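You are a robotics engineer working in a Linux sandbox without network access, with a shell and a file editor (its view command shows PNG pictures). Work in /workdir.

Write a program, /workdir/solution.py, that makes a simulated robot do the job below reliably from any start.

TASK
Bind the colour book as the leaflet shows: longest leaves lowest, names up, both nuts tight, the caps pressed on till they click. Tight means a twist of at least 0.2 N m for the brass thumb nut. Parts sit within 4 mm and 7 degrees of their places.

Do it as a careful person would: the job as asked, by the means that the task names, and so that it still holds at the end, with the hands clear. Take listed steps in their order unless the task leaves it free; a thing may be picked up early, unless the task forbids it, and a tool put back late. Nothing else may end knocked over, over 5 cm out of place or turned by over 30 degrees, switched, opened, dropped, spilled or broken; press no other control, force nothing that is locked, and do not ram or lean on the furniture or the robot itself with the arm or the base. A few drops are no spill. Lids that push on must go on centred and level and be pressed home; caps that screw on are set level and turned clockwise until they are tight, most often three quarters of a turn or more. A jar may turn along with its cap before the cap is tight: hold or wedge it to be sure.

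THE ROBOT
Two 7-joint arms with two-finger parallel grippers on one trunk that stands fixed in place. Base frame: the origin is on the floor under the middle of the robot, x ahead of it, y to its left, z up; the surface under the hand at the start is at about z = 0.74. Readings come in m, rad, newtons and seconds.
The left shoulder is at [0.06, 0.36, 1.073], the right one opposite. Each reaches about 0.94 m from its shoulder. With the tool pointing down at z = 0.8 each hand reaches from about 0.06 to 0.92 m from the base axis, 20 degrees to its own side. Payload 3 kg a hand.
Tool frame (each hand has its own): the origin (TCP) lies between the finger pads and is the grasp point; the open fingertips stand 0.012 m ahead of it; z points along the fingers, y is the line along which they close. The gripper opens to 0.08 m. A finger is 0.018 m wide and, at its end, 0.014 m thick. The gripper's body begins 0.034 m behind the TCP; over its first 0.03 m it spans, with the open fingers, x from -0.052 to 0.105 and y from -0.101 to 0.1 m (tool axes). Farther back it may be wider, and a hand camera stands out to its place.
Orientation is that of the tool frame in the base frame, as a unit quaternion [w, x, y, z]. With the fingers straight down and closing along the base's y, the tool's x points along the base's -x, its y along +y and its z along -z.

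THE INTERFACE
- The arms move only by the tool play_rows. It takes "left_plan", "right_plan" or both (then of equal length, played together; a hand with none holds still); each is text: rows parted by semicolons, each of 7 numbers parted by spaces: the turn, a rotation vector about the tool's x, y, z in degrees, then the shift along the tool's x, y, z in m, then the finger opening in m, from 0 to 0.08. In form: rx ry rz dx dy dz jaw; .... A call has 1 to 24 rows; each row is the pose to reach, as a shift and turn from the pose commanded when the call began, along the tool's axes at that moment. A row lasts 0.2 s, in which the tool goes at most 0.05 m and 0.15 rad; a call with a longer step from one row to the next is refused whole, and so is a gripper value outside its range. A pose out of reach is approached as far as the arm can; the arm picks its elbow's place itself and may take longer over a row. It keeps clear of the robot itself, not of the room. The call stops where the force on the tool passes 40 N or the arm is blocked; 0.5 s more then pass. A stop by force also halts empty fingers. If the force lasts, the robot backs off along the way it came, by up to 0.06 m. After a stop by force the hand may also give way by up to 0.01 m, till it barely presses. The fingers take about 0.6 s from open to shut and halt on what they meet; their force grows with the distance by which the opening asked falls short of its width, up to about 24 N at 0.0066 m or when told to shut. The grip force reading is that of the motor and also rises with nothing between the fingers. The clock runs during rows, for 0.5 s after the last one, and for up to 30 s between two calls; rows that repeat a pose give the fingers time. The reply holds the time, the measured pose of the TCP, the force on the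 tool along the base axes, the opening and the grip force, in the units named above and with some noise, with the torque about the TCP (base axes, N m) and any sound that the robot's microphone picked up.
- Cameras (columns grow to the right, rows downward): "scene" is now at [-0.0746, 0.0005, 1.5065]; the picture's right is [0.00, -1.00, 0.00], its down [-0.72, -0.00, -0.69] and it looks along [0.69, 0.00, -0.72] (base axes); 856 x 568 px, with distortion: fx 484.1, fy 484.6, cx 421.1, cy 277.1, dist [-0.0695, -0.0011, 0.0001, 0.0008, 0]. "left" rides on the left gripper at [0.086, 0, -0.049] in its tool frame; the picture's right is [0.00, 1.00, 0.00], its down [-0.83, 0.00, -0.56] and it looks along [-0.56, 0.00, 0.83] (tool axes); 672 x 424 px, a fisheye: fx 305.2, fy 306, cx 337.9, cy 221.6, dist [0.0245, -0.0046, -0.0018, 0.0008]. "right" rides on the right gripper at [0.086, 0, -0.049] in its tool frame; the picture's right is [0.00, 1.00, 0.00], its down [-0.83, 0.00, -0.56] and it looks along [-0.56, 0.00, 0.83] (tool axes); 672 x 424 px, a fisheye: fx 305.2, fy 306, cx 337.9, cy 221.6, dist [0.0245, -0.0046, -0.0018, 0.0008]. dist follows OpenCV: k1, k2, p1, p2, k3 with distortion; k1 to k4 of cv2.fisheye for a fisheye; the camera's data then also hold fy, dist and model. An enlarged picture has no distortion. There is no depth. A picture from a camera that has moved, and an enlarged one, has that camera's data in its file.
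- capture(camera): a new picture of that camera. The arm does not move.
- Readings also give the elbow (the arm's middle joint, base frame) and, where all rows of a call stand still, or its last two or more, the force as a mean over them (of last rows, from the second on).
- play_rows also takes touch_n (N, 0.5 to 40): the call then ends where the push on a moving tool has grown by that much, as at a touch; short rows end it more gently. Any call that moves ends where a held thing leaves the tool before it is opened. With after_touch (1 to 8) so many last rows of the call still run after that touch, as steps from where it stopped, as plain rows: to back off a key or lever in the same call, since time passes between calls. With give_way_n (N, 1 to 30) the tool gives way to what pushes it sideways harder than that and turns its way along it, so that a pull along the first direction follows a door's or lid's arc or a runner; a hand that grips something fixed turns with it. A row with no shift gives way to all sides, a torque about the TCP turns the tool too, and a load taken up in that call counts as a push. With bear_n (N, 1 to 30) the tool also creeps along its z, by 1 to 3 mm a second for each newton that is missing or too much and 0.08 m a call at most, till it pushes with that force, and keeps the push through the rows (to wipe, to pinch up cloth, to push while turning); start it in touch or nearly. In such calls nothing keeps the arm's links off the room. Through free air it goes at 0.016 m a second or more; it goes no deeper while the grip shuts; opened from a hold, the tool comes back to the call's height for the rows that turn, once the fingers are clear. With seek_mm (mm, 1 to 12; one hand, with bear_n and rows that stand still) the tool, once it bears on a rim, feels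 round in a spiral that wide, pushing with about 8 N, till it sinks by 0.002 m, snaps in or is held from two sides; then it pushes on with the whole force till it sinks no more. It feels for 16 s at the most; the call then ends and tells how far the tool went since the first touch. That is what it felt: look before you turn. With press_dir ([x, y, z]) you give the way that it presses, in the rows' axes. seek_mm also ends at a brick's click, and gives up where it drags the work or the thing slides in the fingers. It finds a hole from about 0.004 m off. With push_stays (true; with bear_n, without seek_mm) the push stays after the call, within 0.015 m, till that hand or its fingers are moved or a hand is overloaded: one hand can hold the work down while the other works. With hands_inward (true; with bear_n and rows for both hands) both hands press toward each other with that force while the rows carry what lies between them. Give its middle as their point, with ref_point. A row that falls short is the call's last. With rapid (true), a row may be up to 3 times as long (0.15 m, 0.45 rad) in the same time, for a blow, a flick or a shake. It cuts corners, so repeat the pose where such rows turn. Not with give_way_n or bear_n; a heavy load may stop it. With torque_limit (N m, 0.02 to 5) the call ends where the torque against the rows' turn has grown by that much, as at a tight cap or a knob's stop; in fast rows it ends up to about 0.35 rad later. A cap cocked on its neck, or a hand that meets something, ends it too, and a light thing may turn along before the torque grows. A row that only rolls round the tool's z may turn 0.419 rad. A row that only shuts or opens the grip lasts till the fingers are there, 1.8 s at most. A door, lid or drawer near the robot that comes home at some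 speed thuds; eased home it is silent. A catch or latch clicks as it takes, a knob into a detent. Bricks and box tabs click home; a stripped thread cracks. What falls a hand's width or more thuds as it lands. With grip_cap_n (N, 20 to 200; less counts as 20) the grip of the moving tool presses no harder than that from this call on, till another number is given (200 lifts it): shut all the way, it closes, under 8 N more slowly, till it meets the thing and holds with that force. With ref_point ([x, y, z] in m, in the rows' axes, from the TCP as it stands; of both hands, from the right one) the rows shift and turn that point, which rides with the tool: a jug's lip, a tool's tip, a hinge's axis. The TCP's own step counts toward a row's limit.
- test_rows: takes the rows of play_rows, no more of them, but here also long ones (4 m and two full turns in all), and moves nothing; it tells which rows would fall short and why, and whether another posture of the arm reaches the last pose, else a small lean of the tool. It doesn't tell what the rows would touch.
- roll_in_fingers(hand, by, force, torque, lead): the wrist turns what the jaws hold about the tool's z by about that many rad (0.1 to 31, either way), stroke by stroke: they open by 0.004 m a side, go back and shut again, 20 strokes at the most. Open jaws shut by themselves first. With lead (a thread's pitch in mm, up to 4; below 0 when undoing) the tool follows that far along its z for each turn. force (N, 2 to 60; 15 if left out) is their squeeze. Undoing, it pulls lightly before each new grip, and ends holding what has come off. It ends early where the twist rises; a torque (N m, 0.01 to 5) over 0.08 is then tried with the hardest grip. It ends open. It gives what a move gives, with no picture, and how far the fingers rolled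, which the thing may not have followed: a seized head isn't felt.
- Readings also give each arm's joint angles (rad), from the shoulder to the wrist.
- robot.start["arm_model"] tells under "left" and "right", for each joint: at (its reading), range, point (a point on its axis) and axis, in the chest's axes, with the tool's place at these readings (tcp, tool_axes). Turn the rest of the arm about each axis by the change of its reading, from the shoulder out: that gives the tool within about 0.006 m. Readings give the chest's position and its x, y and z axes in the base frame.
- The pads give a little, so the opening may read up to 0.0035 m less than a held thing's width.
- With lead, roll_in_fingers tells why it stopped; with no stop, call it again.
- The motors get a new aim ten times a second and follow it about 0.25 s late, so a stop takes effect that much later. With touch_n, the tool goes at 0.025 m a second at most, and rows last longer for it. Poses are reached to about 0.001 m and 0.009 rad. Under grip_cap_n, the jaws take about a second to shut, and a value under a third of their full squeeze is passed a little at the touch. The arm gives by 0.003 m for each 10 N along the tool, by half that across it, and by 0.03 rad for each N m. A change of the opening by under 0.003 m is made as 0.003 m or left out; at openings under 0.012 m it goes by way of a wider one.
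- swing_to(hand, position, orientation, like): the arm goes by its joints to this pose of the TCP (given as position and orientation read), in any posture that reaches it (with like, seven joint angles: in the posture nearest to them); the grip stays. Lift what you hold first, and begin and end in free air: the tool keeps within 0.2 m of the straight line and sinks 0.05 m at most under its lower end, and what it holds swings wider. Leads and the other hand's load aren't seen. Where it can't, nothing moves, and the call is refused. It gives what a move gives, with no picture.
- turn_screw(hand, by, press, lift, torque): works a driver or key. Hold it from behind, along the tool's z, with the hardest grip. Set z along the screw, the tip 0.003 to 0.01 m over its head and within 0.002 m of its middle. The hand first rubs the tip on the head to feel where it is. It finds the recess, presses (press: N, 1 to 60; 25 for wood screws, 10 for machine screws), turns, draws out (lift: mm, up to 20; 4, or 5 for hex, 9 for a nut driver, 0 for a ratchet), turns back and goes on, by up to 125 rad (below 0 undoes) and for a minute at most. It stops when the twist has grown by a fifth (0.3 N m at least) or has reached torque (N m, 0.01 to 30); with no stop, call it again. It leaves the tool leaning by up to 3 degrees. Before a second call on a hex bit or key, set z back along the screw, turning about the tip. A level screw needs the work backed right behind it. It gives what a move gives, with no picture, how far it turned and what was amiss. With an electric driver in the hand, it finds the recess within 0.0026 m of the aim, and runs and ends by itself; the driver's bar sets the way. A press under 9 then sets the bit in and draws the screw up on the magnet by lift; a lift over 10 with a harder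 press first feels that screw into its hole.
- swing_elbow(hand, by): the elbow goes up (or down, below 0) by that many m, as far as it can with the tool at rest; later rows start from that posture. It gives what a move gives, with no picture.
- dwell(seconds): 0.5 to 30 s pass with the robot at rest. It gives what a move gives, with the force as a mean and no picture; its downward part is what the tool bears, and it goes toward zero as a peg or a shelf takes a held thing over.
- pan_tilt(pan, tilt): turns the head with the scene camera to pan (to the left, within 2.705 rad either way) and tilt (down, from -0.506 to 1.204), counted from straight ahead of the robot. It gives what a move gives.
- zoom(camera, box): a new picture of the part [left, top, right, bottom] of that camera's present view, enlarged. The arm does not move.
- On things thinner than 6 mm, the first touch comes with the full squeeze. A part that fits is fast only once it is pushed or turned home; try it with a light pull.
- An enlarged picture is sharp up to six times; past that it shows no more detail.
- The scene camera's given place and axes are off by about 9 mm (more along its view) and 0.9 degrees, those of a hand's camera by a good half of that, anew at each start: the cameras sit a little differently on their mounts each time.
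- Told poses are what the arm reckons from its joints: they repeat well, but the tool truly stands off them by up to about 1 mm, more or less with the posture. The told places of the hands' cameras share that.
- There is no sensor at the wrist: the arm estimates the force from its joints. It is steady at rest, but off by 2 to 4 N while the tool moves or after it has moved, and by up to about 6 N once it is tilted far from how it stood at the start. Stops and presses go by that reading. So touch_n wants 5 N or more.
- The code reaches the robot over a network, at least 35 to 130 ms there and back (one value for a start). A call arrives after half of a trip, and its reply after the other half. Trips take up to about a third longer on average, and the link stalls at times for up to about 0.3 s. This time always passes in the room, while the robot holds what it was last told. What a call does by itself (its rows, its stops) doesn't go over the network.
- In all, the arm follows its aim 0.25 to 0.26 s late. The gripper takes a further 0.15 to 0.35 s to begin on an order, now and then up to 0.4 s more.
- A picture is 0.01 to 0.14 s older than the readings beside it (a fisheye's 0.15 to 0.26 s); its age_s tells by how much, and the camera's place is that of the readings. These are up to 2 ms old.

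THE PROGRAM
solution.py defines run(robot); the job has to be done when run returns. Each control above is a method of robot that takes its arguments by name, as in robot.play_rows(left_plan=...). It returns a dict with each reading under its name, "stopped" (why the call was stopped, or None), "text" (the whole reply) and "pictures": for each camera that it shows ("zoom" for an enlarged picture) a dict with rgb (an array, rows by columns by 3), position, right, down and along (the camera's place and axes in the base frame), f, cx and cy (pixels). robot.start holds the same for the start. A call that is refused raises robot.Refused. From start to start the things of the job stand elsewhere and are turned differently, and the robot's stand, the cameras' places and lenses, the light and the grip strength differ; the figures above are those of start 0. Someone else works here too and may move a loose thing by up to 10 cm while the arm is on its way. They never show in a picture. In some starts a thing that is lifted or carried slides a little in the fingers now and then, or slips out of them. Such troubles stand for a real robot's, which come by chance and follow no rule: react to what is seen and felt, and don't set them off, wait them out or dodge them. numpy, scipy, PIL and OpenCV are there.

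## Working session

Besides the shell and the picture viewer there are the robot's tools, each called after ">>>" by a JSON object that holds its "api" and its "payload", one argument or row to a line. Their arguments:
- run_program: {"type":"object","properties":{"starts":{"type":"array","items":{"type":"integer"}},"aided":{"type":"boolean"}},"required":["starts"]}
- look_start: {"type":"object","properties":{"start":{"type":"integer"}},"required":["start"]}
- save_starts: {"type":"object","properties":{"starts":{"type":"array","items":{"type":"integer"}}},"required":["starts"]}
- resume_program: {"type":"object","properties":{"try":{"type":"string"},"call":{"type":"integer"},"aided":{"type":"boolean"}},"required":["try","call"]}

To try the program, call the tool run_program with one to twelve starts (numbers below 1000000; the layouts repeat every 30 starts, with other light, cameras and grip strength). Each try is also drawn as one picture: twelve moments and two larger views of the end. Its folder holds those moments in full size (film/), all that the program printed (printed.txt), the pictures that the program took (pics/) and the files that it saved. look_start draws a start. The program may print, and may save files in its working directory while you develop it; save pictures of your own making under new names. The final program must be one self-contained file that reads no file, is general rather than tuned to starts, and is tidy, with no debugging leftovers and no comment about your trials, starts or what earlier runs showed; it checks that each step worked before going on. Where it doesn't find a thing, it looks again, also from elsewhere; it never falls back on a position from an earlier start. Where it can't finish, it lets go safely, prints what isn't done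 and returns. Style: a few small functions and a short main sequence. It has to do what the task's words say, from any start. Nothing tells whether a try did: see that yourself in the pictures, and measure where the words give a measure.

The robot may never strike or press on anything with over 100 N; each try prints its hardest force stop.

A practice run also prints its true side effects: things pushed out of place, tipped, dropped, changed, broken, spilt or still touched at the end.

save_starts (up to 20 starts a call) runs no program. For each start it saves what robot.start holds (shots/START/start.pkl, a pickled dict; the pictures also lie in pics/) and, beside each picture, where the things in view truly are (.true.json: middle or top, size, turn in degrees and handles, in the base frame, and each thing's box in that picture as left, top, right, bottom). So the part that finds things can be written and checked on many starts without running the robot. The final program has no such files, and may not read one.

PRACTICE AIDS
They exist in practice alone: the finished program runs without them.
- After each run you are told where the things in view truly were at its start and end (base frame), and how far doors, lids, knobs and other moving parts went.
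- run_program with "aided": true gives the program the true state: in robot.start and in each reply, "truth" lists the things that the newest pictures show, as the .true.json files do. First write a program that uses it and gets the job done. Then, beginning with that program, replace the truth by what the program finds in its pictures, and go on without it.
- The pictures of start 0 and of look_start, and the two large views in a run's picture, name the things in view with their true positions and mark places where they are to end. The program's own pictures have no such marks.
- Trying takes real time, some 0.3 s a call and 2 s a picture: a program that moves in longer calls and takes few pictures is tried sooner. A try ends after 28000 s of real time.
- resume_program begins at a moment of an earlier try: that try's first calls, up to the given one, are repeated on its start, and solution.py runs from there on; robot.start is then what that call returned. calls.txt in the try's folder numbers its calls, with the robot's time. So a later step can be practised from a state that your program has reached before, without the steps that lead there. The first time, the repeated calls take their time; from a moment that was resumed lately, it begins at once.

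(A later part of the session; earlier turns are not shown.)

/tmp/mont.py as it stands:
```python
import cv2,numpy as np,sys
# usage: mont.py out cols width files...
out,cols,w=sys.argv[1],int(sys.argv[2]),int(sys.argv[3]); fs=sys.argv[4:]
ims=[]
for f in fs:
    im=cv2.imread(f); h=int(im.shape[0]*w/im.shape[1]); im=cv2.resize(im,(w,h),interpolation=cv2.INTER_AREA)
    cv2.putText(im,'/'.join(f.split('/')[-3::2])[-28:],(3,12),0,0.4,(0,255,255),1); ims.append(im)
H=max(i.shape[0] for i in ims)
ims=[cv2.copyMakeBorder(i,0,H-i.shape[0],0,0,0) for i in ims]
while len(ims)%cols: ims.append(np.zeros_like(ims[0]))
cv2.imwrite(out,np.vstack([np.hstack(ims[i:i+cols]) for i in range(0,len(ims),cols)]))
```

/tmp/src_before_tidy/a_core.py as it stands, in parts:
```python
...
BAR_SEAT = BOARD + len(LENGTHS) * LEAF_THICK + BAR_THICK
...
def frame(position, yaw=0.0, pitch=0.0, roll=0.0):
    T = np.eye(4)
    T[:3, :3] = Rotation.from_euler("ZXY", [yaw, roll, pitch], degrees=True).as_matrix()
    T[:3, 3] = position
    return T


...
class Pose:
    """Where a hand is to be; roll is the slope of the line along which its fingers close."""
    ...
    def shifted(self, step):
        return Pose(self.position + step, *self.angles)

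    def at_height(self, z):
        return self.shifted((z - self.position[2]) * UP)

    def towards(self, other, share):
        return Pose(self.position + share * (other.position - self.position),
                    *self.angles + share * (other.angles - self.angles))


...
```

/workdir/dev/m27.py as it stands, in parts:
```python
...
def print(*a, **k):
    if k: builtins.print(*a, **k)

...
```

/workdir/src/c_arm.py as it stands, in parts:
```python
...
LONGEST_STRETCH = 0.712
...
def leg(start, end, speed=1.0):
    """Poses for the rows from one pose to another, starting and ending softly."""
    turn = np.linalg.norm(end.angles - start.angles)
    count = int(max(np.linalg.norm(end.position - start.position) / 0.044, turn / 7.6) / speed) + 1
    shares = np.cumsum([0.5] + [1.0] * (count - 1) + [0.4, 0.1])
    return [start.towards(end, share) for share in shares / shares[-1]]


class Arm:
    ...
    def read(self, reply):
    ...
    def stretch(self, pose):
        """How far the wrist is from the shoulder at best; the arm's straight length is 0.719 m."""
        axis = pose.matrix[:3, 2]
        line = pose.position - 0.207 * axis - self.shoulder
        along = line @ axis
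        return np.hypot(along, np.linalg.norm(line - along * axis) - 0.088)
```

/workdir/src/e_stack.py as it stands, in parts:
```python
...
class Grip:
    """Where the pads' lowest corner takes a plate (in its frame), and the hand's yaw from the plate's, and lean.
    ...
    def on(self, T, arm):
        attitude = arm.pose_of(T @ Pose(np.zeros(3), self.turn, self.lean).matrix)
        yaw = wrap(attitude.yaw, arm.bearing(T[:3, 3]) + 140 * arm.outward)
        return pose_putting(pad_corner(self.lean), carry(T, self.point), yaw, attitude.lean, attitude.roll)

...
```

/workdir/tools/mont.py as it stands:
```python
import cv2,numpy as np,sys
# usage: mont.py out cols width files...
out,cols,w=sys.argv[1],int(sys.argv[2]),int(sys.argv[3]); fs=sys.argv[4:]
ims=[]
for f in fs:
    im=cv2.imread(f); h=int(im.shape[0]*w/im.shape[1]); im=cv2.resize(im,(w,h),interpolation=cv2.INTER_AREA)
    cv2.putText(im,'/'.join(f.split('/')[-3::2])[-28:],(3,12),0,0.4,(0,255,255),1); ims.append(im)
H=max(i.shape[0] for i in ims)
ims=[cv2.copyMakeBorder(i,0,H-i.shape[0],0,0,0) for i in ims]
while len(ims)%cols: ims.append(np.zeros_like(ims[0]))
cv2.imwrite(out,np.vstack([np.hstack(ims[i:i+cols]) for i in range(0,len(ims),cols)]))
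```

```bash
cd /workdir; cut -c1-1500 runs/072_start21/log.txt | head -80
```

```text
left {'at': [0.34104, -0.15115, 0.10105, 2.32687, 0.01833, 0.96499, 0.43005], 'range': [[-2.86234, 2.86234], [-1.72788, 1.72788], [-2.86234, 2.86234], [0.10472, 3.03687], [-2.86234, 2.86234], [-0.57596, 3.12414], [-3.64774, 2.07694]], 'point': [[0.06, 0.36, 0.0], [0.06, 0.36, 0.0], [0.0151, 0.3759, 0.3124], [0.0888, 0.3409, 0.3248], [0.4178, 0.1882, 0.174], [0.4178, 0.1882, 0.174], [0.4978, 0.1515, 0.067]], 'axis': [[0.0, 0.0, -1.0], [0.3344, 0.9424, 0.0], [0.142, -0.0504, -0.9886], [0.4267, 0.9042, 0.0152], [-0.7472, 0.3431, 0.5692], [0.4173, 0.9088, 0.0001], [-0.0003, 0.0, 1.0]], 'slides': [False, False, False, False, False, False, False], 'tcp': [0.4978, 0.1515, -0.033], 'tool_axes': [[-1.0, 0.0004, -0.0003], [0.0004, 1.0, 0.0], [0.0003, 0.0, -1.0]]}
    l 4 err [0.  0.1 0. ] 0.0 -0.0 at [0.4978 0.1515 1.0401] 180 0 0.0 f [0. 0. 0.] w 0.0799 0.0 j [ 0.3 -0.2  0.1  2.3  0.   1.   0.4] 1.4   
    l 13 err [ 0.5 -0.3  0.2] -0.1 -0.1 at [0.5594 0.3054 1.0103] 110 5 0.2 f [ 0.1  0.8 -0.6] w 0.0799 0.0 j [ 0.2 -0.  -0.1  2.3 -0.1  1.  -1. ] 4.7   
    l 13 err [ 0.1  0.4 -0.3] 0.1 0.1 at [0.6201 0.4604 0.9797] 40 10 -0.1 f [-0.8 -0.3 -1.3] w 0.0799 0.1 j [ 0.1  0.1 -0.2  2.2 -0.1  0.7 -2.5] 7.9   
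right 
    r 4 err [0. 0. 0.] 0.0 -0.0 at [ 0.5216 -0.207   0.9916] -180 0 0.0 f [-0.3 -0.5  1.2] w 0.0799 0.0 j [ 0.2 -0.1  0.1  2.4  0.   0.8  0.3] 9.3   
    r 13 err [0.  0.4 0. ] -0.1 -0.0 at [ 0.5708 -0.3331  0.9858] -110 5 -0.1 f [-0.3  0.4  0.6] w 0.0799 0.2 j [ 0.1  0.  -0.1  2.3 -0.1  0.9 -1.1] 12.6   
    r 13 err [-0.3 -0.5  0. ] -0.3 -0.2 at [ 0.6197 -0.4605  0.98  ] -40 10 0.0 f [-1.2 -0.5 -0.1] w 0.0799 0.1 j [-0.   0.1 -0.1  2.2 -0.1  0.7 -2.5] 15.8   
START left 0 [0.054, 0.113, -0.218, 2.227, -0.106, 0.654, -2.522]
TEST every row is in reach
    l 15 err [-1.5 -1.1 -0.6] -0.2 -0.3 at [0.7875 0.0159 0.8694] 0 28 0.3 f [-0.3  1.  -0.5] w 0.04 0.1 j [ 0.5  0.9 -0.   1.4 -0.4  0.5 -2.3] 19.6   
END [0.48, 0.88, -0.037, 1.396, -0.419, 0.463, -2.344]
    l 5 err [-0.6 -0.1 -0.8] 0.0 0.0 at [0.7869 0.0158 0.9292] 0 28 0.3 f [ 0.   0.8 -1.3] w 0.04 0.1 j [ 0.5  0.8 -0.   1.4 -0.4  0.5 -2.4] 21.3   
    l 14 err [ 0.3  0.3 -0.6] -0.1 -0.0 at [0.6203 0.4603 0.9794] 40 10 -0.1 f [0.3 0.5 0.5] w 0.04 0.0 j [ 0.   0.1 -0.2  2.2 -0.1  0.7 -2.5] 24.7   
START left 1 [-0.098, 0.112, -0.065, 2.224, -0.133, 0.658, -2.508]
TEST every row is in reach
    l 15 err [ 0.1  0.4 -0.8] 0.3 -0.1 at [0.7891 0.0174 0.8692] 0 28 0.2 f [-0.7  0.4 -0.7] w 0.04 0.0 j [ 0.4  0.9  0.1  1.4 -0.6  0.5 -2.3] 29.6   
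END [0.386, 0.888, 0.082, 1.381, -0.574, 0.492, -2.257]
    l 5 err [-0.1  0.8 -0.3] -0.0 -0.0 at [0.789  0.0182 0.9297] 0 28 0.1 f [-0.3  0.1 -1.7] w 0.04 0.1 j [ 0.4  0.8  0.1  1.4 -0.5  0.6 -2.3] 31.2   
    l 14 err [ 0.6  0.1 -0.7] -0.1 0.0 at [0.6206 0.4601 0.9793] 40 10 0.0 f [ 0.7 -0.7 -0.2] w 0.04 0.0 j [-0.2  0.1 -0.   2.2 -0.1  0.7 -2.5] 34.6   
START right 0 [-0.047, 0.112, -0.117, 2.222, -0.12, 0.663, -2.51]
TEST every row is in reach
    r 15 err [-1.5  1.4 -1.3] 0.4 0.1 at [0.7875 0.0264 0.8687] 0 28 -0.3 f [-1.3 -2.  -1.7] w 0.04 0.0 j [ 0.5  1.   0.   1.3 -0.5  0.6 -2.3] 38.4   
END [0.475, 0.953, 0.042, 1.258, -0.517, 0.55, -2.265]
    r 5 err [-0.8  0.9 -0.7] 0.0 0.0 at [0.7867 0.0273 0.9293] 0 28 -0.3 f [-0.4 -0.2 -2.1] w 0.04 0.0 j [ 0.5  0.9  0.1  1.3 -0.5  0.6 -2.3] 40.1   
    r 15 err [-0.1  0.3 -0.1] 0.2 0.3 at [ 0.6199 -0.4597  0.9799] -40 10 -0.2 f [ 0.5  0.8 -1.7] w 0.04 0.1 j [-0.1  0.1 -0.1  2.2 -0.1  0.7 -2.5] 43.7   
START right 1 [-0.079, 0.11, -0.084, 2.227, -0.138, 0.654, -2.505]
TEST every row is in reach
    r 15 err [ 2.4 -0.4  2.3] -0.3 -0.3 at [0.7914 0.0246 0.8723] 0 28 0.3 f [-1.  -1.6 -0.1] w 0.04 0.1 j [ 0.4  1.   0.1  1.2 -0.6  0.6 -2.2] 48.4   
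END [0.435, 0.96, 0.096, 1.237, -0.555, 0.574, -2.25]
    r 5 err [ 1.7 -1.6  1.9] -0.1 -0.0 at [0.7931 0.023  0.9319] 0 28 0.2 f [-0.7 -1.3 -3. ] w 0.04 0.0 j [ 0.4  0.9  0.1  1.2 -0.5  0.7 -2.3] 50.1   
    r 15 err [ 0.  -0.9  0.2] -0.3 -0.1 at [ 0.62   -0.4609  0.9802] -40 10 0.3 f [ 0.4  1.2 -0.9] w 0.04 0.0 j [-0.1  0.1 -0.   2.2 -0.1  0.7 -2.5] 53.7   
```

```bash
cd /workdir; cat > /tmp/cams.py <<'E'
import sys,json,glob,numpy as np
from scipy.spatial.transform import Rotation
run,lo,hi=sys.argv[1],int(sys.argv[2]),int(sys.argv[3])
for f in sorted(glob.glob(f'/workdir/runs/{run}/pics/*.json'),key=lambda f:int(f.split('/')[-1].split('_')[0])):
    n=int(f.split('/')[-1].split('_')[0])
    if lo<=n<=hi:
        d=json.load(open(f))
        r=np.array(d['right']); 
        print(f.split('/')[-1], np.round(d['position'],3), 'right-heading %.0f'%np.degrees(np.arctan2(r[1],r[0])), np.round(d['along'],2), d.get('camera',''), d.get('clock',''))
E
python3 /tmp/cams.py 071_start21 330 500; cat runs/071_start21/pics/490_zoom.json | head -c 600; echo; grep -n swing runs/071_start21/calls.txt | tr '\n' ';'; echo; sed -n 350,410p runs/071_start21/calls.txt | tr '\n' ';'; echo; grep swing runs/071_start25/calls.txt | tr '\n' ';'
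```

```text
335_zoom.json [ 0.832 -0.017  0.919] right-heading -90 [-0.16 -0.   -0.99]  
338_zoom.json [ 0.861 -0.016  0.906] right-heading -90 [-0.16  0.   -0.99]  
342_zoom.json [ 0.861 -0.016  0.921] right-heading -90 [-0.17 -0.   -0.99]  
345_zoom.json [0.744 0.299 0.876] right-heading -90 [-0.16 -0.   -0.99]  
355_zoom.json [0.84  0.056 0.918] right-heading -90 [-0.16 -0.   -0.99]  
358_zoom.json [0.869 0.056 0.906] right-heading -90 [-0.17  0.   -0.99]  
362_zoom.json [0.87  0.055 0.92 ] right-heading -90 [-0.17 -0.   -0.99]  
369_zoom.json [ 0.742 -0.187  0.876] right-heading -90 [-0.16  0.   -0.99]  
378_zoom.json [ 0.84  -0.016  0.919] right-heading -90 [-0.16 -0.01 -0.99]  
381_zoom.json [ 0.868 -0.017  0.908] right-heading -90 [-0.16  0.   -0.99]  
386_zoom.json [ 0.868 -0.017  0.922] right-heading -90 [-0.16  0.   -0.99]  
392_zoom.json [ 0.639 -0.025  0.881] right-heading -180 [ 0.    0.02 -1.  ]  
402_zoom.json [ 0.796 -0.027  0.926] right-heading 180 [ 0.08  0.02 -1.  ]  
405_zoom.json [ 0.829 -0.024  0.913] right-heading 180 [ 0.02  0.01 -1.  ]  
409_zoom.json [ 0.83  -0.024  0.929] right-heading 180 [ 0.03  0.01 -1.  ]  
413_right.json [ 0.685 -0.233  0.978] right-heading -90 [-0.11 -0.   -0.99]  
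415_right.json [ 0.885 -0.232  0.977] right-heading -90 [-0.11 -0.   -0.99]  
417_right.json [ 0.886 -0.413  0.977] right-heading -90 [-0.11 -0.   -0.99]  
419_right.json [ 0.685 -0.413  0.977] right-heading -90 [-0.11 -0.   -0.99]  
421_zoom.json [ 0.855 -0.43   0.912] right-heading -95 [-0.08  0.01 -1.  ]  
425_zoom.json [ 0.766 -0.535  0.871] right-heading 145 [ 0.43  0.62 -0.65]  
427_zoom.json [ 0.789 -0.304  0.871] right-heading 25 [ 0.33 -0.68 -0.65]  
430_zoom.json [ 0.748 -0.417  0.912] right-heading -95 [-0.07  0.   -1.  ]  
432_zoom.json [ 0.66  -0.523  0.872] right-heading 146 [ 0.42  0.63 -0.66]  
434_zoom.json [ 0.682 -0.292  0.872] right-heading 26 [ 0.33 -0.68 -0.66]  
438_zoom.json [ 0.642 -0.439  0.912] right-heading -97 [-0.08  0.01 -1.  ]  
440_zoom.json [ 0.549 -0.54   0.871] right-heading 143 [ 0.46  0.6  -0.65]  
442_zoom.json [ 0.583 -0.309  0.871] right-heading 23 [ 0.3  -0.7  -0.65]  
445_zoom.json [ 0.706 -0.364  0.912] right-heading -90 [-0.07 -0.   -1.  ]  
448_zoom.json [ 0.626 -0.476  0.872] right-heading 150 [ 0.37  0.66 -0.65]  
450_zoom.json [ 0.631 -0.243  0.872] right-heading 30 [ 0.38 -0.65 -0.65]  
463_zoom.json [ 0.901 -0.432  0.87 ] right-heading -90 [-0.16 -0.   -0.99]  
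473_zoom.json [ 0.863 -0.028  0.929] right-heading -90 [-0.16 -0.   -0.99]  
479_zoom.json [ 0.892 -0.03   0.93 ] right-heading -90 [-0.21  0.   -0.98]  
490_zoom.json [ 0.702 -0.448  0.878] right-heading 135 [ 0.02  0.01 -1.  ]  
{"position": [0.7019, -0.4475, 0.878], "right": [-0.7069, 0.7073, -0.002], "down": [0.7071, 0.7068, 0.0228], "along": [0.0176, 0.0147, -0.9997], "f": 1773.7, "cx": 289.9, "cy": -283.1, "age_s": 0.249}
160:160 270.5 s swing_to;239:239 388.4 s swing_to;280:280 449.4 s swing_to;321:321 511.6 s swing_to;404:404 675.1 s swing_to;408:408 686.0 s swing_to;431:431 733.1 s swing_to;435:435 745.1 s swing_to;441:441 762.8 s swing_to;448:448 781.1 s swing_to;452:452 792.4 s swing_to;456:456 805.4 s swing_to;460:460 816.9 s swing_to;464:464 829.2 s swing_to;467:467 839.7 s swing_to;
350 560.4 s play_rows;351 561.8 s play_rows;352 563.2 s play_rows;353 565.3 s play_rows;354 566.7 s play_rows;355 566.8 s zoom;356 569.0 s play_rows;357 571.0 s play_rows;358 571.1 s zoom;359 572.8 s play_rows;360 574.4 s play_rows;361 575.9 s play_rows;362 576.0 s zoom;363 577.9 s play_rows;364 579.1 s play_rows;365 581.7 s play_rows;366 581.9 s capture;367 584.1 s play_rows;368 584.4 s capture;369 586.6 s play_rows;370 586.7 s capture;371 589.0 s play_rows;372 589.1 s capture;373 591.7 s play_rows;374 591.9 s zoom;375 593.3 s play_rows;376 598.0 s play_rows;377 598.1 s zoom;378 602.5 s play_rows;379 602.7 s zoom;380 608.6 s play_rows;381 613.2 s play_rows;382 613.4 s zoom;383 618.2 s play_rows;384 618.4 s zoom;385 622.8 s play_rows;386 623.0 s zoom;387 629.0 s play_rows;388 633.5 s play_rows;389 633.6 s zoom;390 638.2 s play_rows;391 638.4 s zoom;392 642.9 s play_rows;393 643.0 s zoom;394 648.6 s play_rows;395 653.2 s play_rows;396 653.4 s zoom;397 654.8 s play_rows;398 659.5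 s play_rows;399 659.6 s zoom;400 664.0 s play_rows;401 664.2 s zoom;402 668.0 s play_rows;403 668.8 s play_rows;404 675.1 s swing_to;405 675.2 s test_rows;406 676.7 s play_rows;407 681.3 s play_rows;408 686.0 s swing_to;409 687.4 s play_rows;410 691.9 s play_rows;
160 271.3 s swing_to;239 389.6 s swing_to;280 450.1 s swing_to;321 513.5 s swing_to;499 911.8 s swing_to;540 1010.5 s swing_to;870 1536.1 s swing_to;1143 1950.1 s swing_to;
```

```bash
cd /workdir; ls runs/071_start21/film runs/071_start25/film; python3 tools/mont.py /tmp/m.png 2 760 $(ls runs/071_start21/film/* | sed -n '10p') $(ls runs/071_start25/film/* | sed -n '8p'); sed -n 296,349p runs/071_start21/calls.txt | tr '\n' ';'; echo; echo; sed -n 455,560p runs/071_start25/calls.txt | tr '\n' ';' | sed 's/play_rows/p/g'
```

```text
runs/071_start21/film:
00_0s.png
01_39s.png
02_76s.png
03_100s.png
04_143s.png
05_203s.png
06_284s.png
07_391s.png
08_538s.png
09_633s.png
10_745s.png
11_840s.png

runs/071_start25/film:
00_0s.png
01_59s.png
02_111s.png
03_197s.png
04_307s.png
05_473s.png
06_719s.png
07_892s.png
08_1104s.png
09_1434s.png
10_1763s.png
11_2084s.png
296 474.5 s play_rows;297 475.9 s play_rows;298 477.4 s play_rows;299 477.5 s zoom;300 480.4 s play_rows;301 482.1 s play_rows;302 482.2 s zoom;303 483.7 s play_rows;304 485.2 s play_rows;305 487.1 s play_rows;306 488.6 s play_rows;307 490.0 s play_rows;308 492.5 s play_rows;309 494.5 s play_rows;310 495.9 s play_rows;311 496.1 s zoom;312 497.8 s play_rows;313 499.6 s play_rows;314 499.8 s zoom;315 501.6 s play_rows;316 503.0 s play_rows;317 504.5 s play_rows;318 504.6 s zoom;319 506.6 s play_rows;320 510.0 s play_rows;321 511.6 s swing_to;322 514.4 s play_rows;323 516.0 s play_rows;324 516.2 s zoom;325 517.6 s play_rows;326 519.2 s play_rows;327 521.2 s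 play_rows;328 522.7 s play_rows;329 524.1 s play_rows;330 526.2 s play_rows;331 528.2 s play_rows;332 529.7 s play_rows;333 529.8 s zoom;334 531.5 s play_rows;335 533.4 s play_rows;336 533.5 s zoom;337 535.4 s play_rows;338 536.6 s play_rows;339 538.0 s play_rows;340 538.1 s zoom;341 540.1 s play_rows;342 543.8 s play_rows;343 548.2 s play_rows;344 552.7 s play_rows;345 554.3 s play_rows;346 554.4 s zoom;347 555.9 s play_rows;348 557.5 s play_rows;349 558.9 s play_rows;

455 831.2 s p;456 832.6 s p;457 836.4 s p;458 838.1 s p;459 838.2 s zoom;460 840.0 s p;461 841.8 s p;462 843.2 s p;463 844.7 s p;464 846.2 s p;465 849.4 s p;466 852.7 s p;467 854.3 s p;468 856.3 s p;469 856.5 s zoom;470 858.5 s p;471 860.1 s p;472 861.1 s p;473 862.5 s p;474 866.0 s p;475 869.2 s p;476 870.6 s p;477 872.3 s p;478 874.5 s p;479 875.9 s p;480 878.0 s p;481 882.2 s p;482 883.6 s p;483 884.6 s p;484 887.9 s p;485 889.3 s p;486 890.4 s p;487 892.0 s p;488 893.3 s p;489 894.7 s p;490 895.7 s p;491 897.4 s p;492 898.8 s p;493 898.9 s zoom;494 900.9 s p;495 901.1 s zoom;496 902.8 s p;497 906.4 s p;498 910.1 s p;499 911.8 s swing_to;500 913.3 s p;501 915.9 s p;502 916.0 s capture;503 918.3 s p;504 918.4 s capture;505 920.6 s p;506 920.8 s capture;507 923.0 s p;508 923.2 s capture;509 925.3 s p;510 925.4 s zoom;511 930.1 s p;512 930.2 s zoom;513 934.6 s p;514 934.8 s zoom;515 940.8 s p;516 945.7 s p;517 945.8 s zoom;518 947.2 s p;519 951.9 s p;520 952.0 s zoom;521 956.5 s p;522 956.6 s zoom;523 962.6 s p;524 967.0 s p;525 967.1 s zoom;526 971.8 s p;527 971.9 s zoom;528 976.4 s p;529 976.5 s zoom;530 982.3 s p;531 986.9 s p;532 987.1 s zoom;533 991.7 s p;534 991.9 s zoom;535 996.3 s p;536 996.5 s zoom;537 1000.8 s p;538 1004.8 s p;539 1008.8 s p;540 1010.5 s swing_to;541 1010.6 s test_rows;542 1015.3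 s p;543 1016.9 s p;544 1017.0 s zoom;545 1018.9 s p;546 1020.6 s p;547 1021.9 s p;548 1023.3 s p;549 1025.0 s p;550 1027.6 s p;551 1027.7 s zoom;552 1029.8 s p;553 1031.2 s p;554 1032.7 s p;555 1034.7 s p;556 1035.9 s p;557 1037.5 s p;558 1038.9 s p;559 1039.0 s zoom;560 1041.7 s p;
```

View /tmp/m.png

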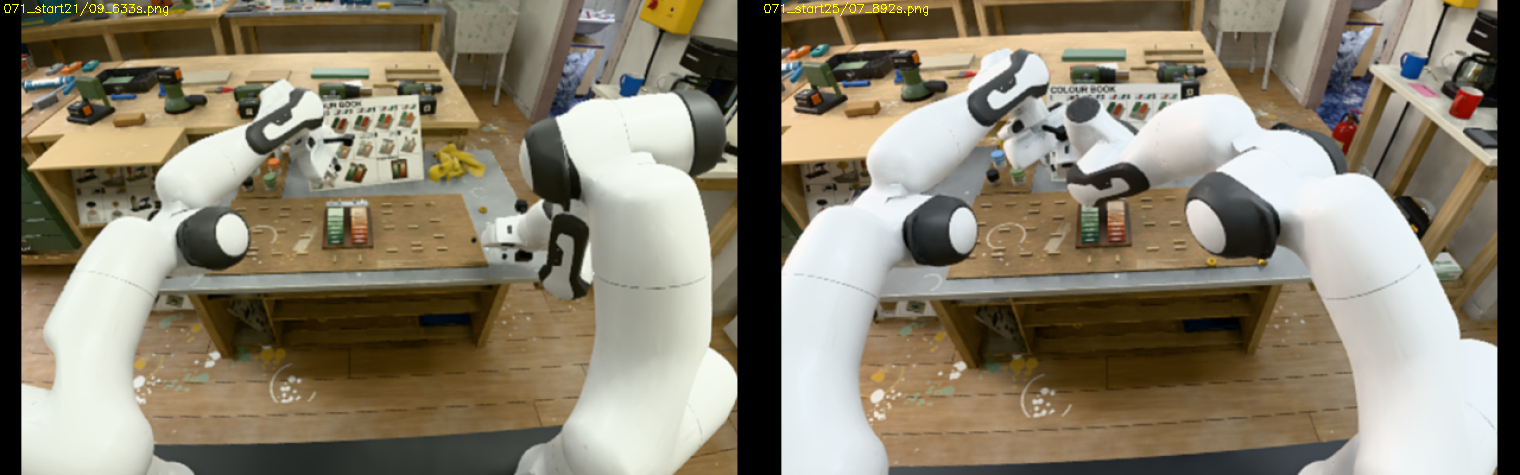

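```bash
cd /workdir; for r in runs/064_* runs/070_*; do n=$(grep -a -c SHORT $r/log.txt); s=$(grep -a -c swing $r/log.txt); echo -n "$(basename $r) short=$n swing=$s; "; done; echo; grep -a -h -A1 SHORT runs/070_*/log.txt runs/064_*/log.txt | grep -a -v '^--' | cut -c1-210 | head -40; cat dev/load.py | head -30
```

```text
064_start32 short=0 swing=9; 064_start34 short=0 swing=5; 064_start35 short=0 swing=3; 064_start42 short=0 swing=6; 064_start47 short=0 swing=5; 064_start48 short=1 swing=10; 064_start63 short=0 swing=5; 064_start66 short=0 swing=7; 064_start67 short=4 swing=6; 064_start69 short=0 swing=9; 064_start74 short=0 swing=5; 064_start75 short=0 swing=4; 070_start30 short=0 swing=5; 070_start31 short=0 swing=6; 070_start39 short=0 swing=7; 070_start49 short=3 swing=8; 070_start67 short=0 swing=5; 070_start68 short=0 swing=6; 070_start70 short=0 swing=5; 070_start71 short=0 swing=5; 070_start72 short=0 swing=5; 070_start73 short=0 swing=5; 070_start76 short=0 swing=6; 070_start78 short=0 swing=10; 
   SHORT ['left hand out of reach, approached as far as the arm can: row 3 (row 3: the arm would meet the other arm; short by 0.038 m and 0.0 rad)']
    l 6 err [ -0.9  -0.8 -59. ] -0.0 -0.0 at [ 0.5635 -0.2254  0.871 ] 45 33 -0.3 f [ 3.8 -1.6  1. ] w 0.0462 0.0 j [ 1.5  1.4 -1.1  0.9  0.5  1.3 -1.5] 773.9  out of reach 
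   SHORT ['left hand out of reach, approached as far as the arm can: row 1 (row 1: the arm would meet the other arm; short by 0.015 m and 0.0 rad)']
    l 5 err [  0.4   0.2 -59.5] 0.0 0.0 at [ 0.5639 -0.2252  0.8705] 45 33 -0.2 f [ 3.6 -1.4  2. ] w 0.0462 0.1 j [ 1.5  1.4 -1.1  0.9  0.5  1.3 -1.5] 774.7  out of reach 
   SHORT ['left hand out of reach, approached as far as the arm can: row 1 (row 1: the arm would meet the other arm; short by 0.015 m and 0.0 rad)']
    l 5 err [  0.    0.  -59.5] 0.0 0.0 at [ 0.5639 -0.2252  0.8705] 45 33 -0.2 f [ 3.7 -1.5  2.1] w 0.0462 0.1 j [ 1.5  1.4 -1.1  0.9  0.5  1.3 -1.5] 775.6  out of reach 
   SHORT ['right hand out of reach, approached as far as the arm can: row 2 (row 2: joint 6 at its end (1 is at the shoulder); short by 0.024 m and 0.0 rad)']
    r 5 err [ 0.1  0.  44.4] 0.0 -0.1 at [ 0.536  -0.2667  0.8338] 1 36 0.3 f [ 0.9  0.3 -1.7] w 0.0394 0.1 j [ 0.7  0.4 -0.5  2.7 -0.  -0.6 -2.8] 678.2  out of reach 
   SHORT ['right hand out of reach, approached as far as the arm can: row 1 (row 1: joint 5, 6 at its end (1 is at the shoulder); short by 0.007 m and 0.0 rad)']
    r 4 err [-20.4  -0.8   5.9] 0.2 -0.0 at [ 0.7594 -0.0569  0.8491] 0 42 0.2 f [ 1.7 -2.3 -1.1] w 0.0129 20.3 j [ 0.8  1.2 -0.7  0.8 -2.8 -0.6  0.5] 1383.4  out of reach 
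   SHORT ['right hand out of reach, approached as far as the arm can: row 2 (row 2: joint 5, 6 at its end (1 is at the shoulder); short by 0.007 m and 0.0 rad)']
    r 4 err [-0.4 -0.2 -9.4] 0.0 0.0 at [ 0.759  -0.0571  0.8606] 0 42 0.2 f [ 0.9 -2.9 -0.5] w 0.0129 21.6 j [ 0.8  1.2 -0.7  0.8 -2.8 -0.6  0.5] 1384.3  out of reach 
   SHORT ['right hand out of reach, approached as far as the arm can: row 1 (row 1: joint 5, 6 at its end (1 is at the shoulder); short by 0.009 m and 0.052 rad)']
    r 5 err [ 15.2 -29.8  -9.5] 0.3 13.9 at [ 0.7591 -0.0571  0.8605] 0 42 0.2 f [ 0.9 -2.8 -0.5] w 0.0299 0.2 j [ 0.8  1.2 -0.7  0.8 -2.8 -0.6  0.5] 1385.6  out of reach 
   SHORT ['right hand out of reach, approached as far as the arm can: row 3 (row 3: joint 5, 6 at its end (1 is at the shoulder); short by 0.003 m and 0.035 rad)']
    r 8 err [-21.8  10.2 -27.7] -5.6 17.7 at [ 0.5982 -0.4498  0.9523] -46 28 0.4 f [-1.5 -1.2  0.6] w 0.0368 0.0 j [ 0.7  0.6 -1.   1.8 -2.8 -0.6  0.5] 1397.9  out of reach 
import glob,os,json,sys
_src=''.join(open(f).read() for f in sorted(glob.glob('/workdir/src/*.py')))
_src=_src.replace("LOG = open('log.txt', 'a')","LOG = sys.stdout")
exec(compile(_src,'sol','exec'))
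def pic(path):
    d=json.load(open(path.replace('.png','.json'))); d['rgb']=cv2.imread(path)[:,:,::-1].copy(); return d
import pickle
def shot(run,n):
    d=pickle.load(open('/workdir/runs/%s/shot%03d.pkl'%(run,n),'rb')); p=d['picture']; p['rgb']=cv2.imdecode(d['jpg'],1)
    return View(p,d['fix'],d['tool'],d['opening'])
def bgr(v): return v.picture['rgb'][:,:,::-1].copy()
def dots(im,v,pts,col=(0,0,255),s=1):
    for u in v.project(pts).reshape(-1,2)*s+(s-1)/2:
        if np.all(np.abs(u)<5000): cv2.circle(im,(int(round(u[0]*16)),int(round(u[1]*16))),16,col,-1,cv2.LINE_AA,4)
    return im
def sheet(ims,cols,path,w=None):
    if w: ims=[cv2.resize(i,(w,int(i.shape[0]*w/i.shape[1])),interpolation=cv2.INTER_AREA) for i in ims]
    H=max(i.shape[0] for i in ims); W=max(i.shape[1] for i in ims)
    out=np.zeros((H*((len(ims)+cols-1)//cols),W*cols,3),np.uint8)
    for k,i in enumerate(ims): out[k//cols*H:k//cols*H+i.shape[0],k%cols*W:k%cols*W+i.shape[1]]=i
    cv2.imwrite(path,out)
```

```bash
cd /workdir; cat src/f_small.py | sed -n 150,232p; grep -a -h -B3 swing runs/070_start72/log.txt runs/064_start32/log.txt | cut -c1-190 | head -30
```

```text
    (front, right), (back, left) = BOARD_OUTLINE
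    leaves = sum(x > LEAF_HEAD - length for length in LENGTHS) * (np.abs(np.abs(y) - 1.5 * PITCH) < LEAF_WIDTH / 2)
    return (BOARD - MAT + leaves * (x < LEAF_HEAD) * LEAF_THICK) * (front < x) * (x < back) * (right < y) * (y < left)


def book_points(board):
    """Points in the stacked book, its board and its bar, and wherever the nuts and caps may be on their posts."""
    points = patch(board, *BOARD_OUTLINE, 0.007)
    leaves = [points + np.outer(book_heights(board, points) + MAT - BOARD, share * UP) for share in (0.5, 1)]
    fittings = [carry(board, [0, post[1], z] + radius * spokes(12)) for post, kind in zip(POSTS, (NUT, CAP, CAP, NUT))
                for z in (0.048, 0.055, 0.063) for radius in (POST_RADIUS, kind.radius)]
    return np.vstack([*leaves, *fittings, Plate(BAR_LENGTH, board @ frame((BAR_SEAT - BOARD) * UP)).top])


def around(place, reach):
    return place + reach * np.vstack([np.eye(3), -np.eye(3)])


def examine(arm, kind, place):
    """Look at a place from above and from two sides; gives the part that rests there, or None."""
    views = []
    for turn, lean, distance in ((0, 30, 0.16), (120, -15, 0.18), (240, -15, 0.18)):
        pose = arm.within_reach(arm.looking_at(place, distance, arm.bearing(place) + turn * arm.outward, lean))
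        near_book = clearance(pose, 0.04, book_points(arm.board)) < 0.02
        arm.travel(pose.shifted(0.025 * near_book * UP), jaw=0.04, height=0.845 + 0.025 * near_book)
        views.append(arm.look(around(place, 0.042)))
    chance, count = np.random.default_rng(0), 9000
    axes = unit(chance.normal(size=(count, 3)))
    axes[::6], axes[1::12] = UP, -UP
    middles = place + chance.uniform(-0.009, 0.009, (count, 3))
    grounds = [TABLE, MAT] if place[2] < BOARD else MAT + book_heights(arm.board, place + kind.radius * axes)
    middles[:, 2] = chance.choice(grounds, count) + 0.001 + kind.depth(axes)
    part, score = fit_part(views, kind, middles, axes)
    return part if score > 0.47 else None


def blobs(view, kind, board):
    """Places where a spot of this kind's size and colour stands out, with how clearly it does."""
    points = view.from_above(MAT + 0.004, 0.2, 0.001)[0]
    points[..., 2] += book_heights(board, points)
    likeness = kind.likeness(view.colours(points))
    disc = cv2.getStructuringElement(cv2.MORPH_ELLIPSE, (9, 9))
    core = cv2.GaussianBlur(likeness, (0, 0), 4) if kind is NUT else cv2.erode(likeness, disc)
    offsets = np.round(spokes(12)[:, :2] * (kind.radius + 0.0075) * 1000).astype(int)
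    strength = np.sort([core - np.roll(likeness, k, (0, 1)) for k in offsets], axis=0)[2] * view.sees(points)
    tops = (strength == ndimage.maximum_filter(strength, 15)) & (strength > 0.25)
    return list(zip(points[tops], strength[tops]))


def likely_places(views, kind, board):
    """Where loose parts of a kind may lie, the likeliest first: a spot counts for more if two views agree on it."""
    found = sorted((blob for view in views for blob in blobs(view, kind, board)), key=lambda blob: -blob[1])
    ranked = []
    for place, _ in found:
        if all(np.linalg.norm(place - other) > 0.015 for _, other in ranked):
            alike = [(strength, other) for other, strength in found if np.linalg.norm(place - other) < 0.015]
            ranked.append((sum(strength for strength, _ in alike[:2]), np.mean([other for _, other in alike], axis=0)))
    ranked.sort(key=lambda item: -item[0])
    log('likely', kind.name, *['%.2f(%.3f,%.3f)' % (s, *p[:2]) for s, p in ranked[:7]])  #DBG
    return [place for score, place in ranked if score > 0.4 and place[0] < board[0, 3] + LEAFLET
            and np.linalg.norm((carry(board, POSTS) - place)[:, :2], axis=1).min() > 0.017]


def find_parts(bench, wanted):
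    """Look over the table, one stretch after another, till as many loose parts are found as `wanted` lists."""
    found = []
    for arm, sides in ((bench.right, (0.25, 0.43)), (bench.right, (0.10, 0.34, 0.52)), (bench.left, (0.12, 0.32))):
        arm.take_turn()
        views = []
        for k, side in enumerate(sides):
            for back in (0.17, -0.03)[::(-1) ** k]:
                place = arm.board[:3, 3] + [-back, side * arm.outward, MAT - BOARD]
                arm.travel(arm.within_reach(arm.looking_at(place, 0.23)), jaw=0.08)
                views.append(arm.look())
        for kind in (NUT, CAP):
            for place in likely_places(views, kind, arm.board)[:5]:
                known = [part.middle for part in found if part.kind is kind]
                if len(known) < wanted.count(kind) and all(np.linalg.norm(place - p) > 0.018 for p in known):
                    part = examine(arm, kind, place)
                    found += [part] if part and all(np.linalg.norm(part.middle - p) > 0.01 for p in known) else []
        if len(found) == len(wanted):
            break
    return found
grip left [-0.05   0.    -0.008] 25 0.0 0
    r 6 err [-0.3 -0.5  0. ] 0.0 0.0 at [0.7352 0.0547 0.93  ] 0 26 0.1 f [0.2 0.8 3.1] w 0.052 0.0 j [ 1.   0.8 -0.5  1.4  0.2  0.6 -2.6] 253.2   
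    r 16 err [-0.2 -0.7 -0.6] -0.0 -0.1 at [ 0.6198 -0.4607  0.9794] -40 10 0.1 f [-1.   1.1  0.7] w 0.052 0.0 j [ 0.8  0.2 -1.   2.2  0.1  0.7 -2.7] 257.0   
   swing [ 0.6199 -0.4599  0.9804] [-40.1434  10.0149  -0.0041] [-0.089, 0.112, -0.073, 2.224, -0.133, 0.661, -2.505] 259.2 None
--
grip right [-0.039  0.    -0.008] 25 0.0 0
    l 6 err [ 0.3 -0.3 -0.6] 0.0 0.1 at [0.7455 0.0556 0.9294] 0 25 0.0 f [-0.8 -0.2  0.5] w 0.0518 0.0 j [ 1.   0.7 -0.6  1.7  0.3  0.5 -2.9] 365.9   
    l 13 err [ 1.  -0.  -0.2] 0.0 -0.0 at [0.621  0.46   0.9798] 40 10 0.2 f [-0.2 -0.4  0.2] w 0.0518 0.0 j [ 0.9  0.2 -1.1  2.2  0.2  0.7 -2.7] 369.0   
   swing [0.6204 0.46   0.98  ] [40.1594  9.8397  0.1897] [-0.098, 0.113, -0.065, 2.22, -0.138, 0.665, -2.501] 371.5 None
--
grip left [-0.0315  0.     -0.008 ] 25 0.0 0
    r 6 err [ 0.5 -0.2  0.1] 0.0 0.0 at [0.7189 0.0547 0.9301] 0 41 -0.1 f [-0.5  0.5  0.9] w 0.052 0.0 j [ 1.1  0.8 -0.6  1.7 -0.2  0.2 -2.2] 423.9   
    r 15 err [-0.8 -0.2 -1. ] -0.0 0.0 at [ 0.6192 -0.4602  0.979 ] -40 10 0.2 f [0.2 1.1 1. ] w 0.052 0.1 j [ 0.7  0.2 -0.8  2.2  0.   0.6 -2.6] 427.5   
   swing [ 0.6199 -0.4602  0.9799] [-40.0246   9.7256   0.1229] [-0.094, 0.112, -0.07, 2.222, -0.124, 0.665, -2.515] 429.6 None
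--
grip right [-0.024  0.    -0.008] 25 0.0 0
    l 6 err [-0.3 -0.3  0.1] 0.0 0.0 at [0.7598 0.055  0.9301] 0 24 0.2 f [-1.   0.2  0. ] w 0.0518 0.1 j [ 0.7  0.7 -0.3  1.6 -0.   0.5 -2.6] 483.2   
    l 13 err [0.4 1.1 0.4] -0.1 -0.0 at [0.6204 0.4611 0.9804] 40 10 -0.1 f [-0.4 -1.  -0.1] w 0.0518 0.0 j [ 0.4  0.1 -0.6  2.2 -0.   0.7 -2.6] 486.3   
   swing [0.6201 0.4606 0.9799] [39.916  10.0901 -0.1234] [-0.087, 0.112, -0.077, 2.224, -0.131, 0.658, -2.51] 488.0 None
--
    l 6 err [ 0.3 -0.5 -0.3] 0.0 0.2 at [0.7872 0.0406 0.8568] -24 15 -0.1 f [ 0.8 -0.1  0. ] w 0.0 30.3 j [ 0.   1.   0.6  1.3 -0.7  0.8 -2.8] 1520.8   
    l 5 err [-0.1  0.2 -0.1] 0.0 0.0 at [0.7871 0.0408 0.9299] -24 15 -0.1 f [ 0.5  0.  -0.1] w 0.0 30.8 j [-0.   0.9  0.6  1.3 -0.6  0.9 -2.8] 1522.3   
    l 14 err [ 0.8  0.7 -0.2] 0.0 0.0 at [0.6208 0.4607 0.9798] 40 10 -0.3 f [ 0.1 -0.1  0.2] w 0.0 30.5 j [-0.6  0.1  0.5  2.2 -0.2  0.7 -2.4] 1525.7   
   swing [0.6204 0.4601 0.9797] [40.1341  9.9758 -0.1031] [-0.136, 0.112, -0.026, 2.225, -0.14, 0.658, -2.501] 1527.3 None
--
   132 [0.6382 0.0688 0.7629] -0.1 0.00
    l 4 err [ 0.1 -0.2  0.1] -0.0 0.1 at [0.7001 0.3582 0.9327] 0 28 0.1 f [-1.8  0.6 -1.4] w 0.08 0.0 j [-0.5  0.4  0.4  2.2 -0.6  0.2 -2.6] 64.9   
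    l 9 err [0.1 0.1 0.1] 0.3 -0.2 at [0.6201 0.4601 0.9801] 40 10 0.1 f [ 0.4  0.3 -1.4] w 0.08 0.0 j [-0.6  0.1  0.4  2.2 -0.2  0.7 -2.4] 67.3   
   swing [0.6201 0.4599 0.9804] [40.1501  9.8005  0.0825] [-0.19, 0.112, 0.03, 2.22, -0.148, 0.668, -2.491] 68.9 None
--
```

```bash
cd /workdir; cat > /tmp/t.py <<'E'
exec(open('/workdir/dev/load.py').read())
def mk(side):
    a=Arm.__new__(Arm); a.side=side; a.outward=1 if side=='left' else -1; a.shoulder=np.array([0.06,0.36*a.outward,1.073]); a.pose=Pose(None,140.0*a.outward,0.); return a
for side in ('left','right'):
    a=mk(side); rest=Pose(np.array([0.62,0.46*a.outward,0.98]),40.0*a.outward,10.0)
    for bx,by in ((.833,.02),(.833,-.03),(.833,-.08),(.783,.02),(.783,.07),(.833,.07)):
        for lean in (25,33,42):
            g=Grip(np.array([0,0,-.01]),-90*a.outward,lean)
            p=g.on(frame([bx,by,BAR_SEAT]),a)
            if a.stretch(p)>LONGEST_STRETCH+.002: continue
            p=p.at_height(.93)
            res=[]
            for share in (.5,0):
                for pull in np.arange(0,.3,.02):
                    via=p.towards(rest,.5).shifted(pull*(a.shoulder-rest.position)*[1,1,0])
                    if share==0: via=Pose(via.position,*p.angles)
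                    m=max(map(a.stretch,leg(p,via)+leg(via,rest)))
                    if pull==0: m0=m
                    if m<LONGEST_STRETCH+.001: break
                res.append((round(m0,3),round(pull,2),round(m,3)))
            print(side,bx,by,lean,round(p.yaw),round(a.stretch(p),3),[tuple(map(float,r)) for r in res])
E
python3 /tmp/t.py
```

```text
left 0.783 0.02 25 270 0.68 [(0.69, 0.0, 0.69), (0.668, 0.0, 0.668)]
left 0.783 0.02 33 270 0.671 [(0.704, 0.0, 0.704), (0.66, 0.0, 0.66)]
left 0.783 0.02 42 270 0.663 [(0.722, 0.04, 0.71), (0.653, 0.0, 0.653)]
left 0.783 0.07 25 270 0.665 [(0.682, 0.0, 0.682), (0.652, 0.0, 0.652)]
left 0.783 0.07 33 270 0.658 [(0.697, 0.0, 0.697), (0.645, 0.0, 0.645)]
left 0.783 0.07 42 270 0.651 [(0.716, 0.02, 0.71), (0.653, 0.0, 0.653)]
left 0.833 0.07 33 270 0.706 [(0.734, 0.1, 0.713), (0.694, 0.0, 0.694)]
left 0.833 0.07 42 270 0.7 [(0.752, 0.18, 0.709), (0.688, 0.0, 0.688)]
right 0.833 -0.08 33 -270 0.704 [(0.733, 0.1, 0.711), (0.69, 0.0, 0.69)]
right 0.833 -0.08 42 -270 0.698 [(0.751, 0.16, 0.712), (0.684, 0.0, 0.684)]
right 0.783 0.02 25 -270 0.695 [(0.699, 0.0, 0.699), (0.681, 0.0, 0.681)]
right 0.783 0.02 33 -270 0.685 [(0.711, 0.0, 0.711), (0.672, 0.0, 0.672)]
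right 0.783 0.02 42 -270 0.676 [(0.728, 0.06, 0.711), (0.663, 0.0, 0.663)]
right 0.783 0.07 33 -270 0.704 [(0.721, 0.04, 0.712), (0.691, 0.0, 0.691)]
right 0.783 0.07 42 -270 0.694 [(0.736, 0.1, 0.711), (0.681, 0.0, 0.681)]
```

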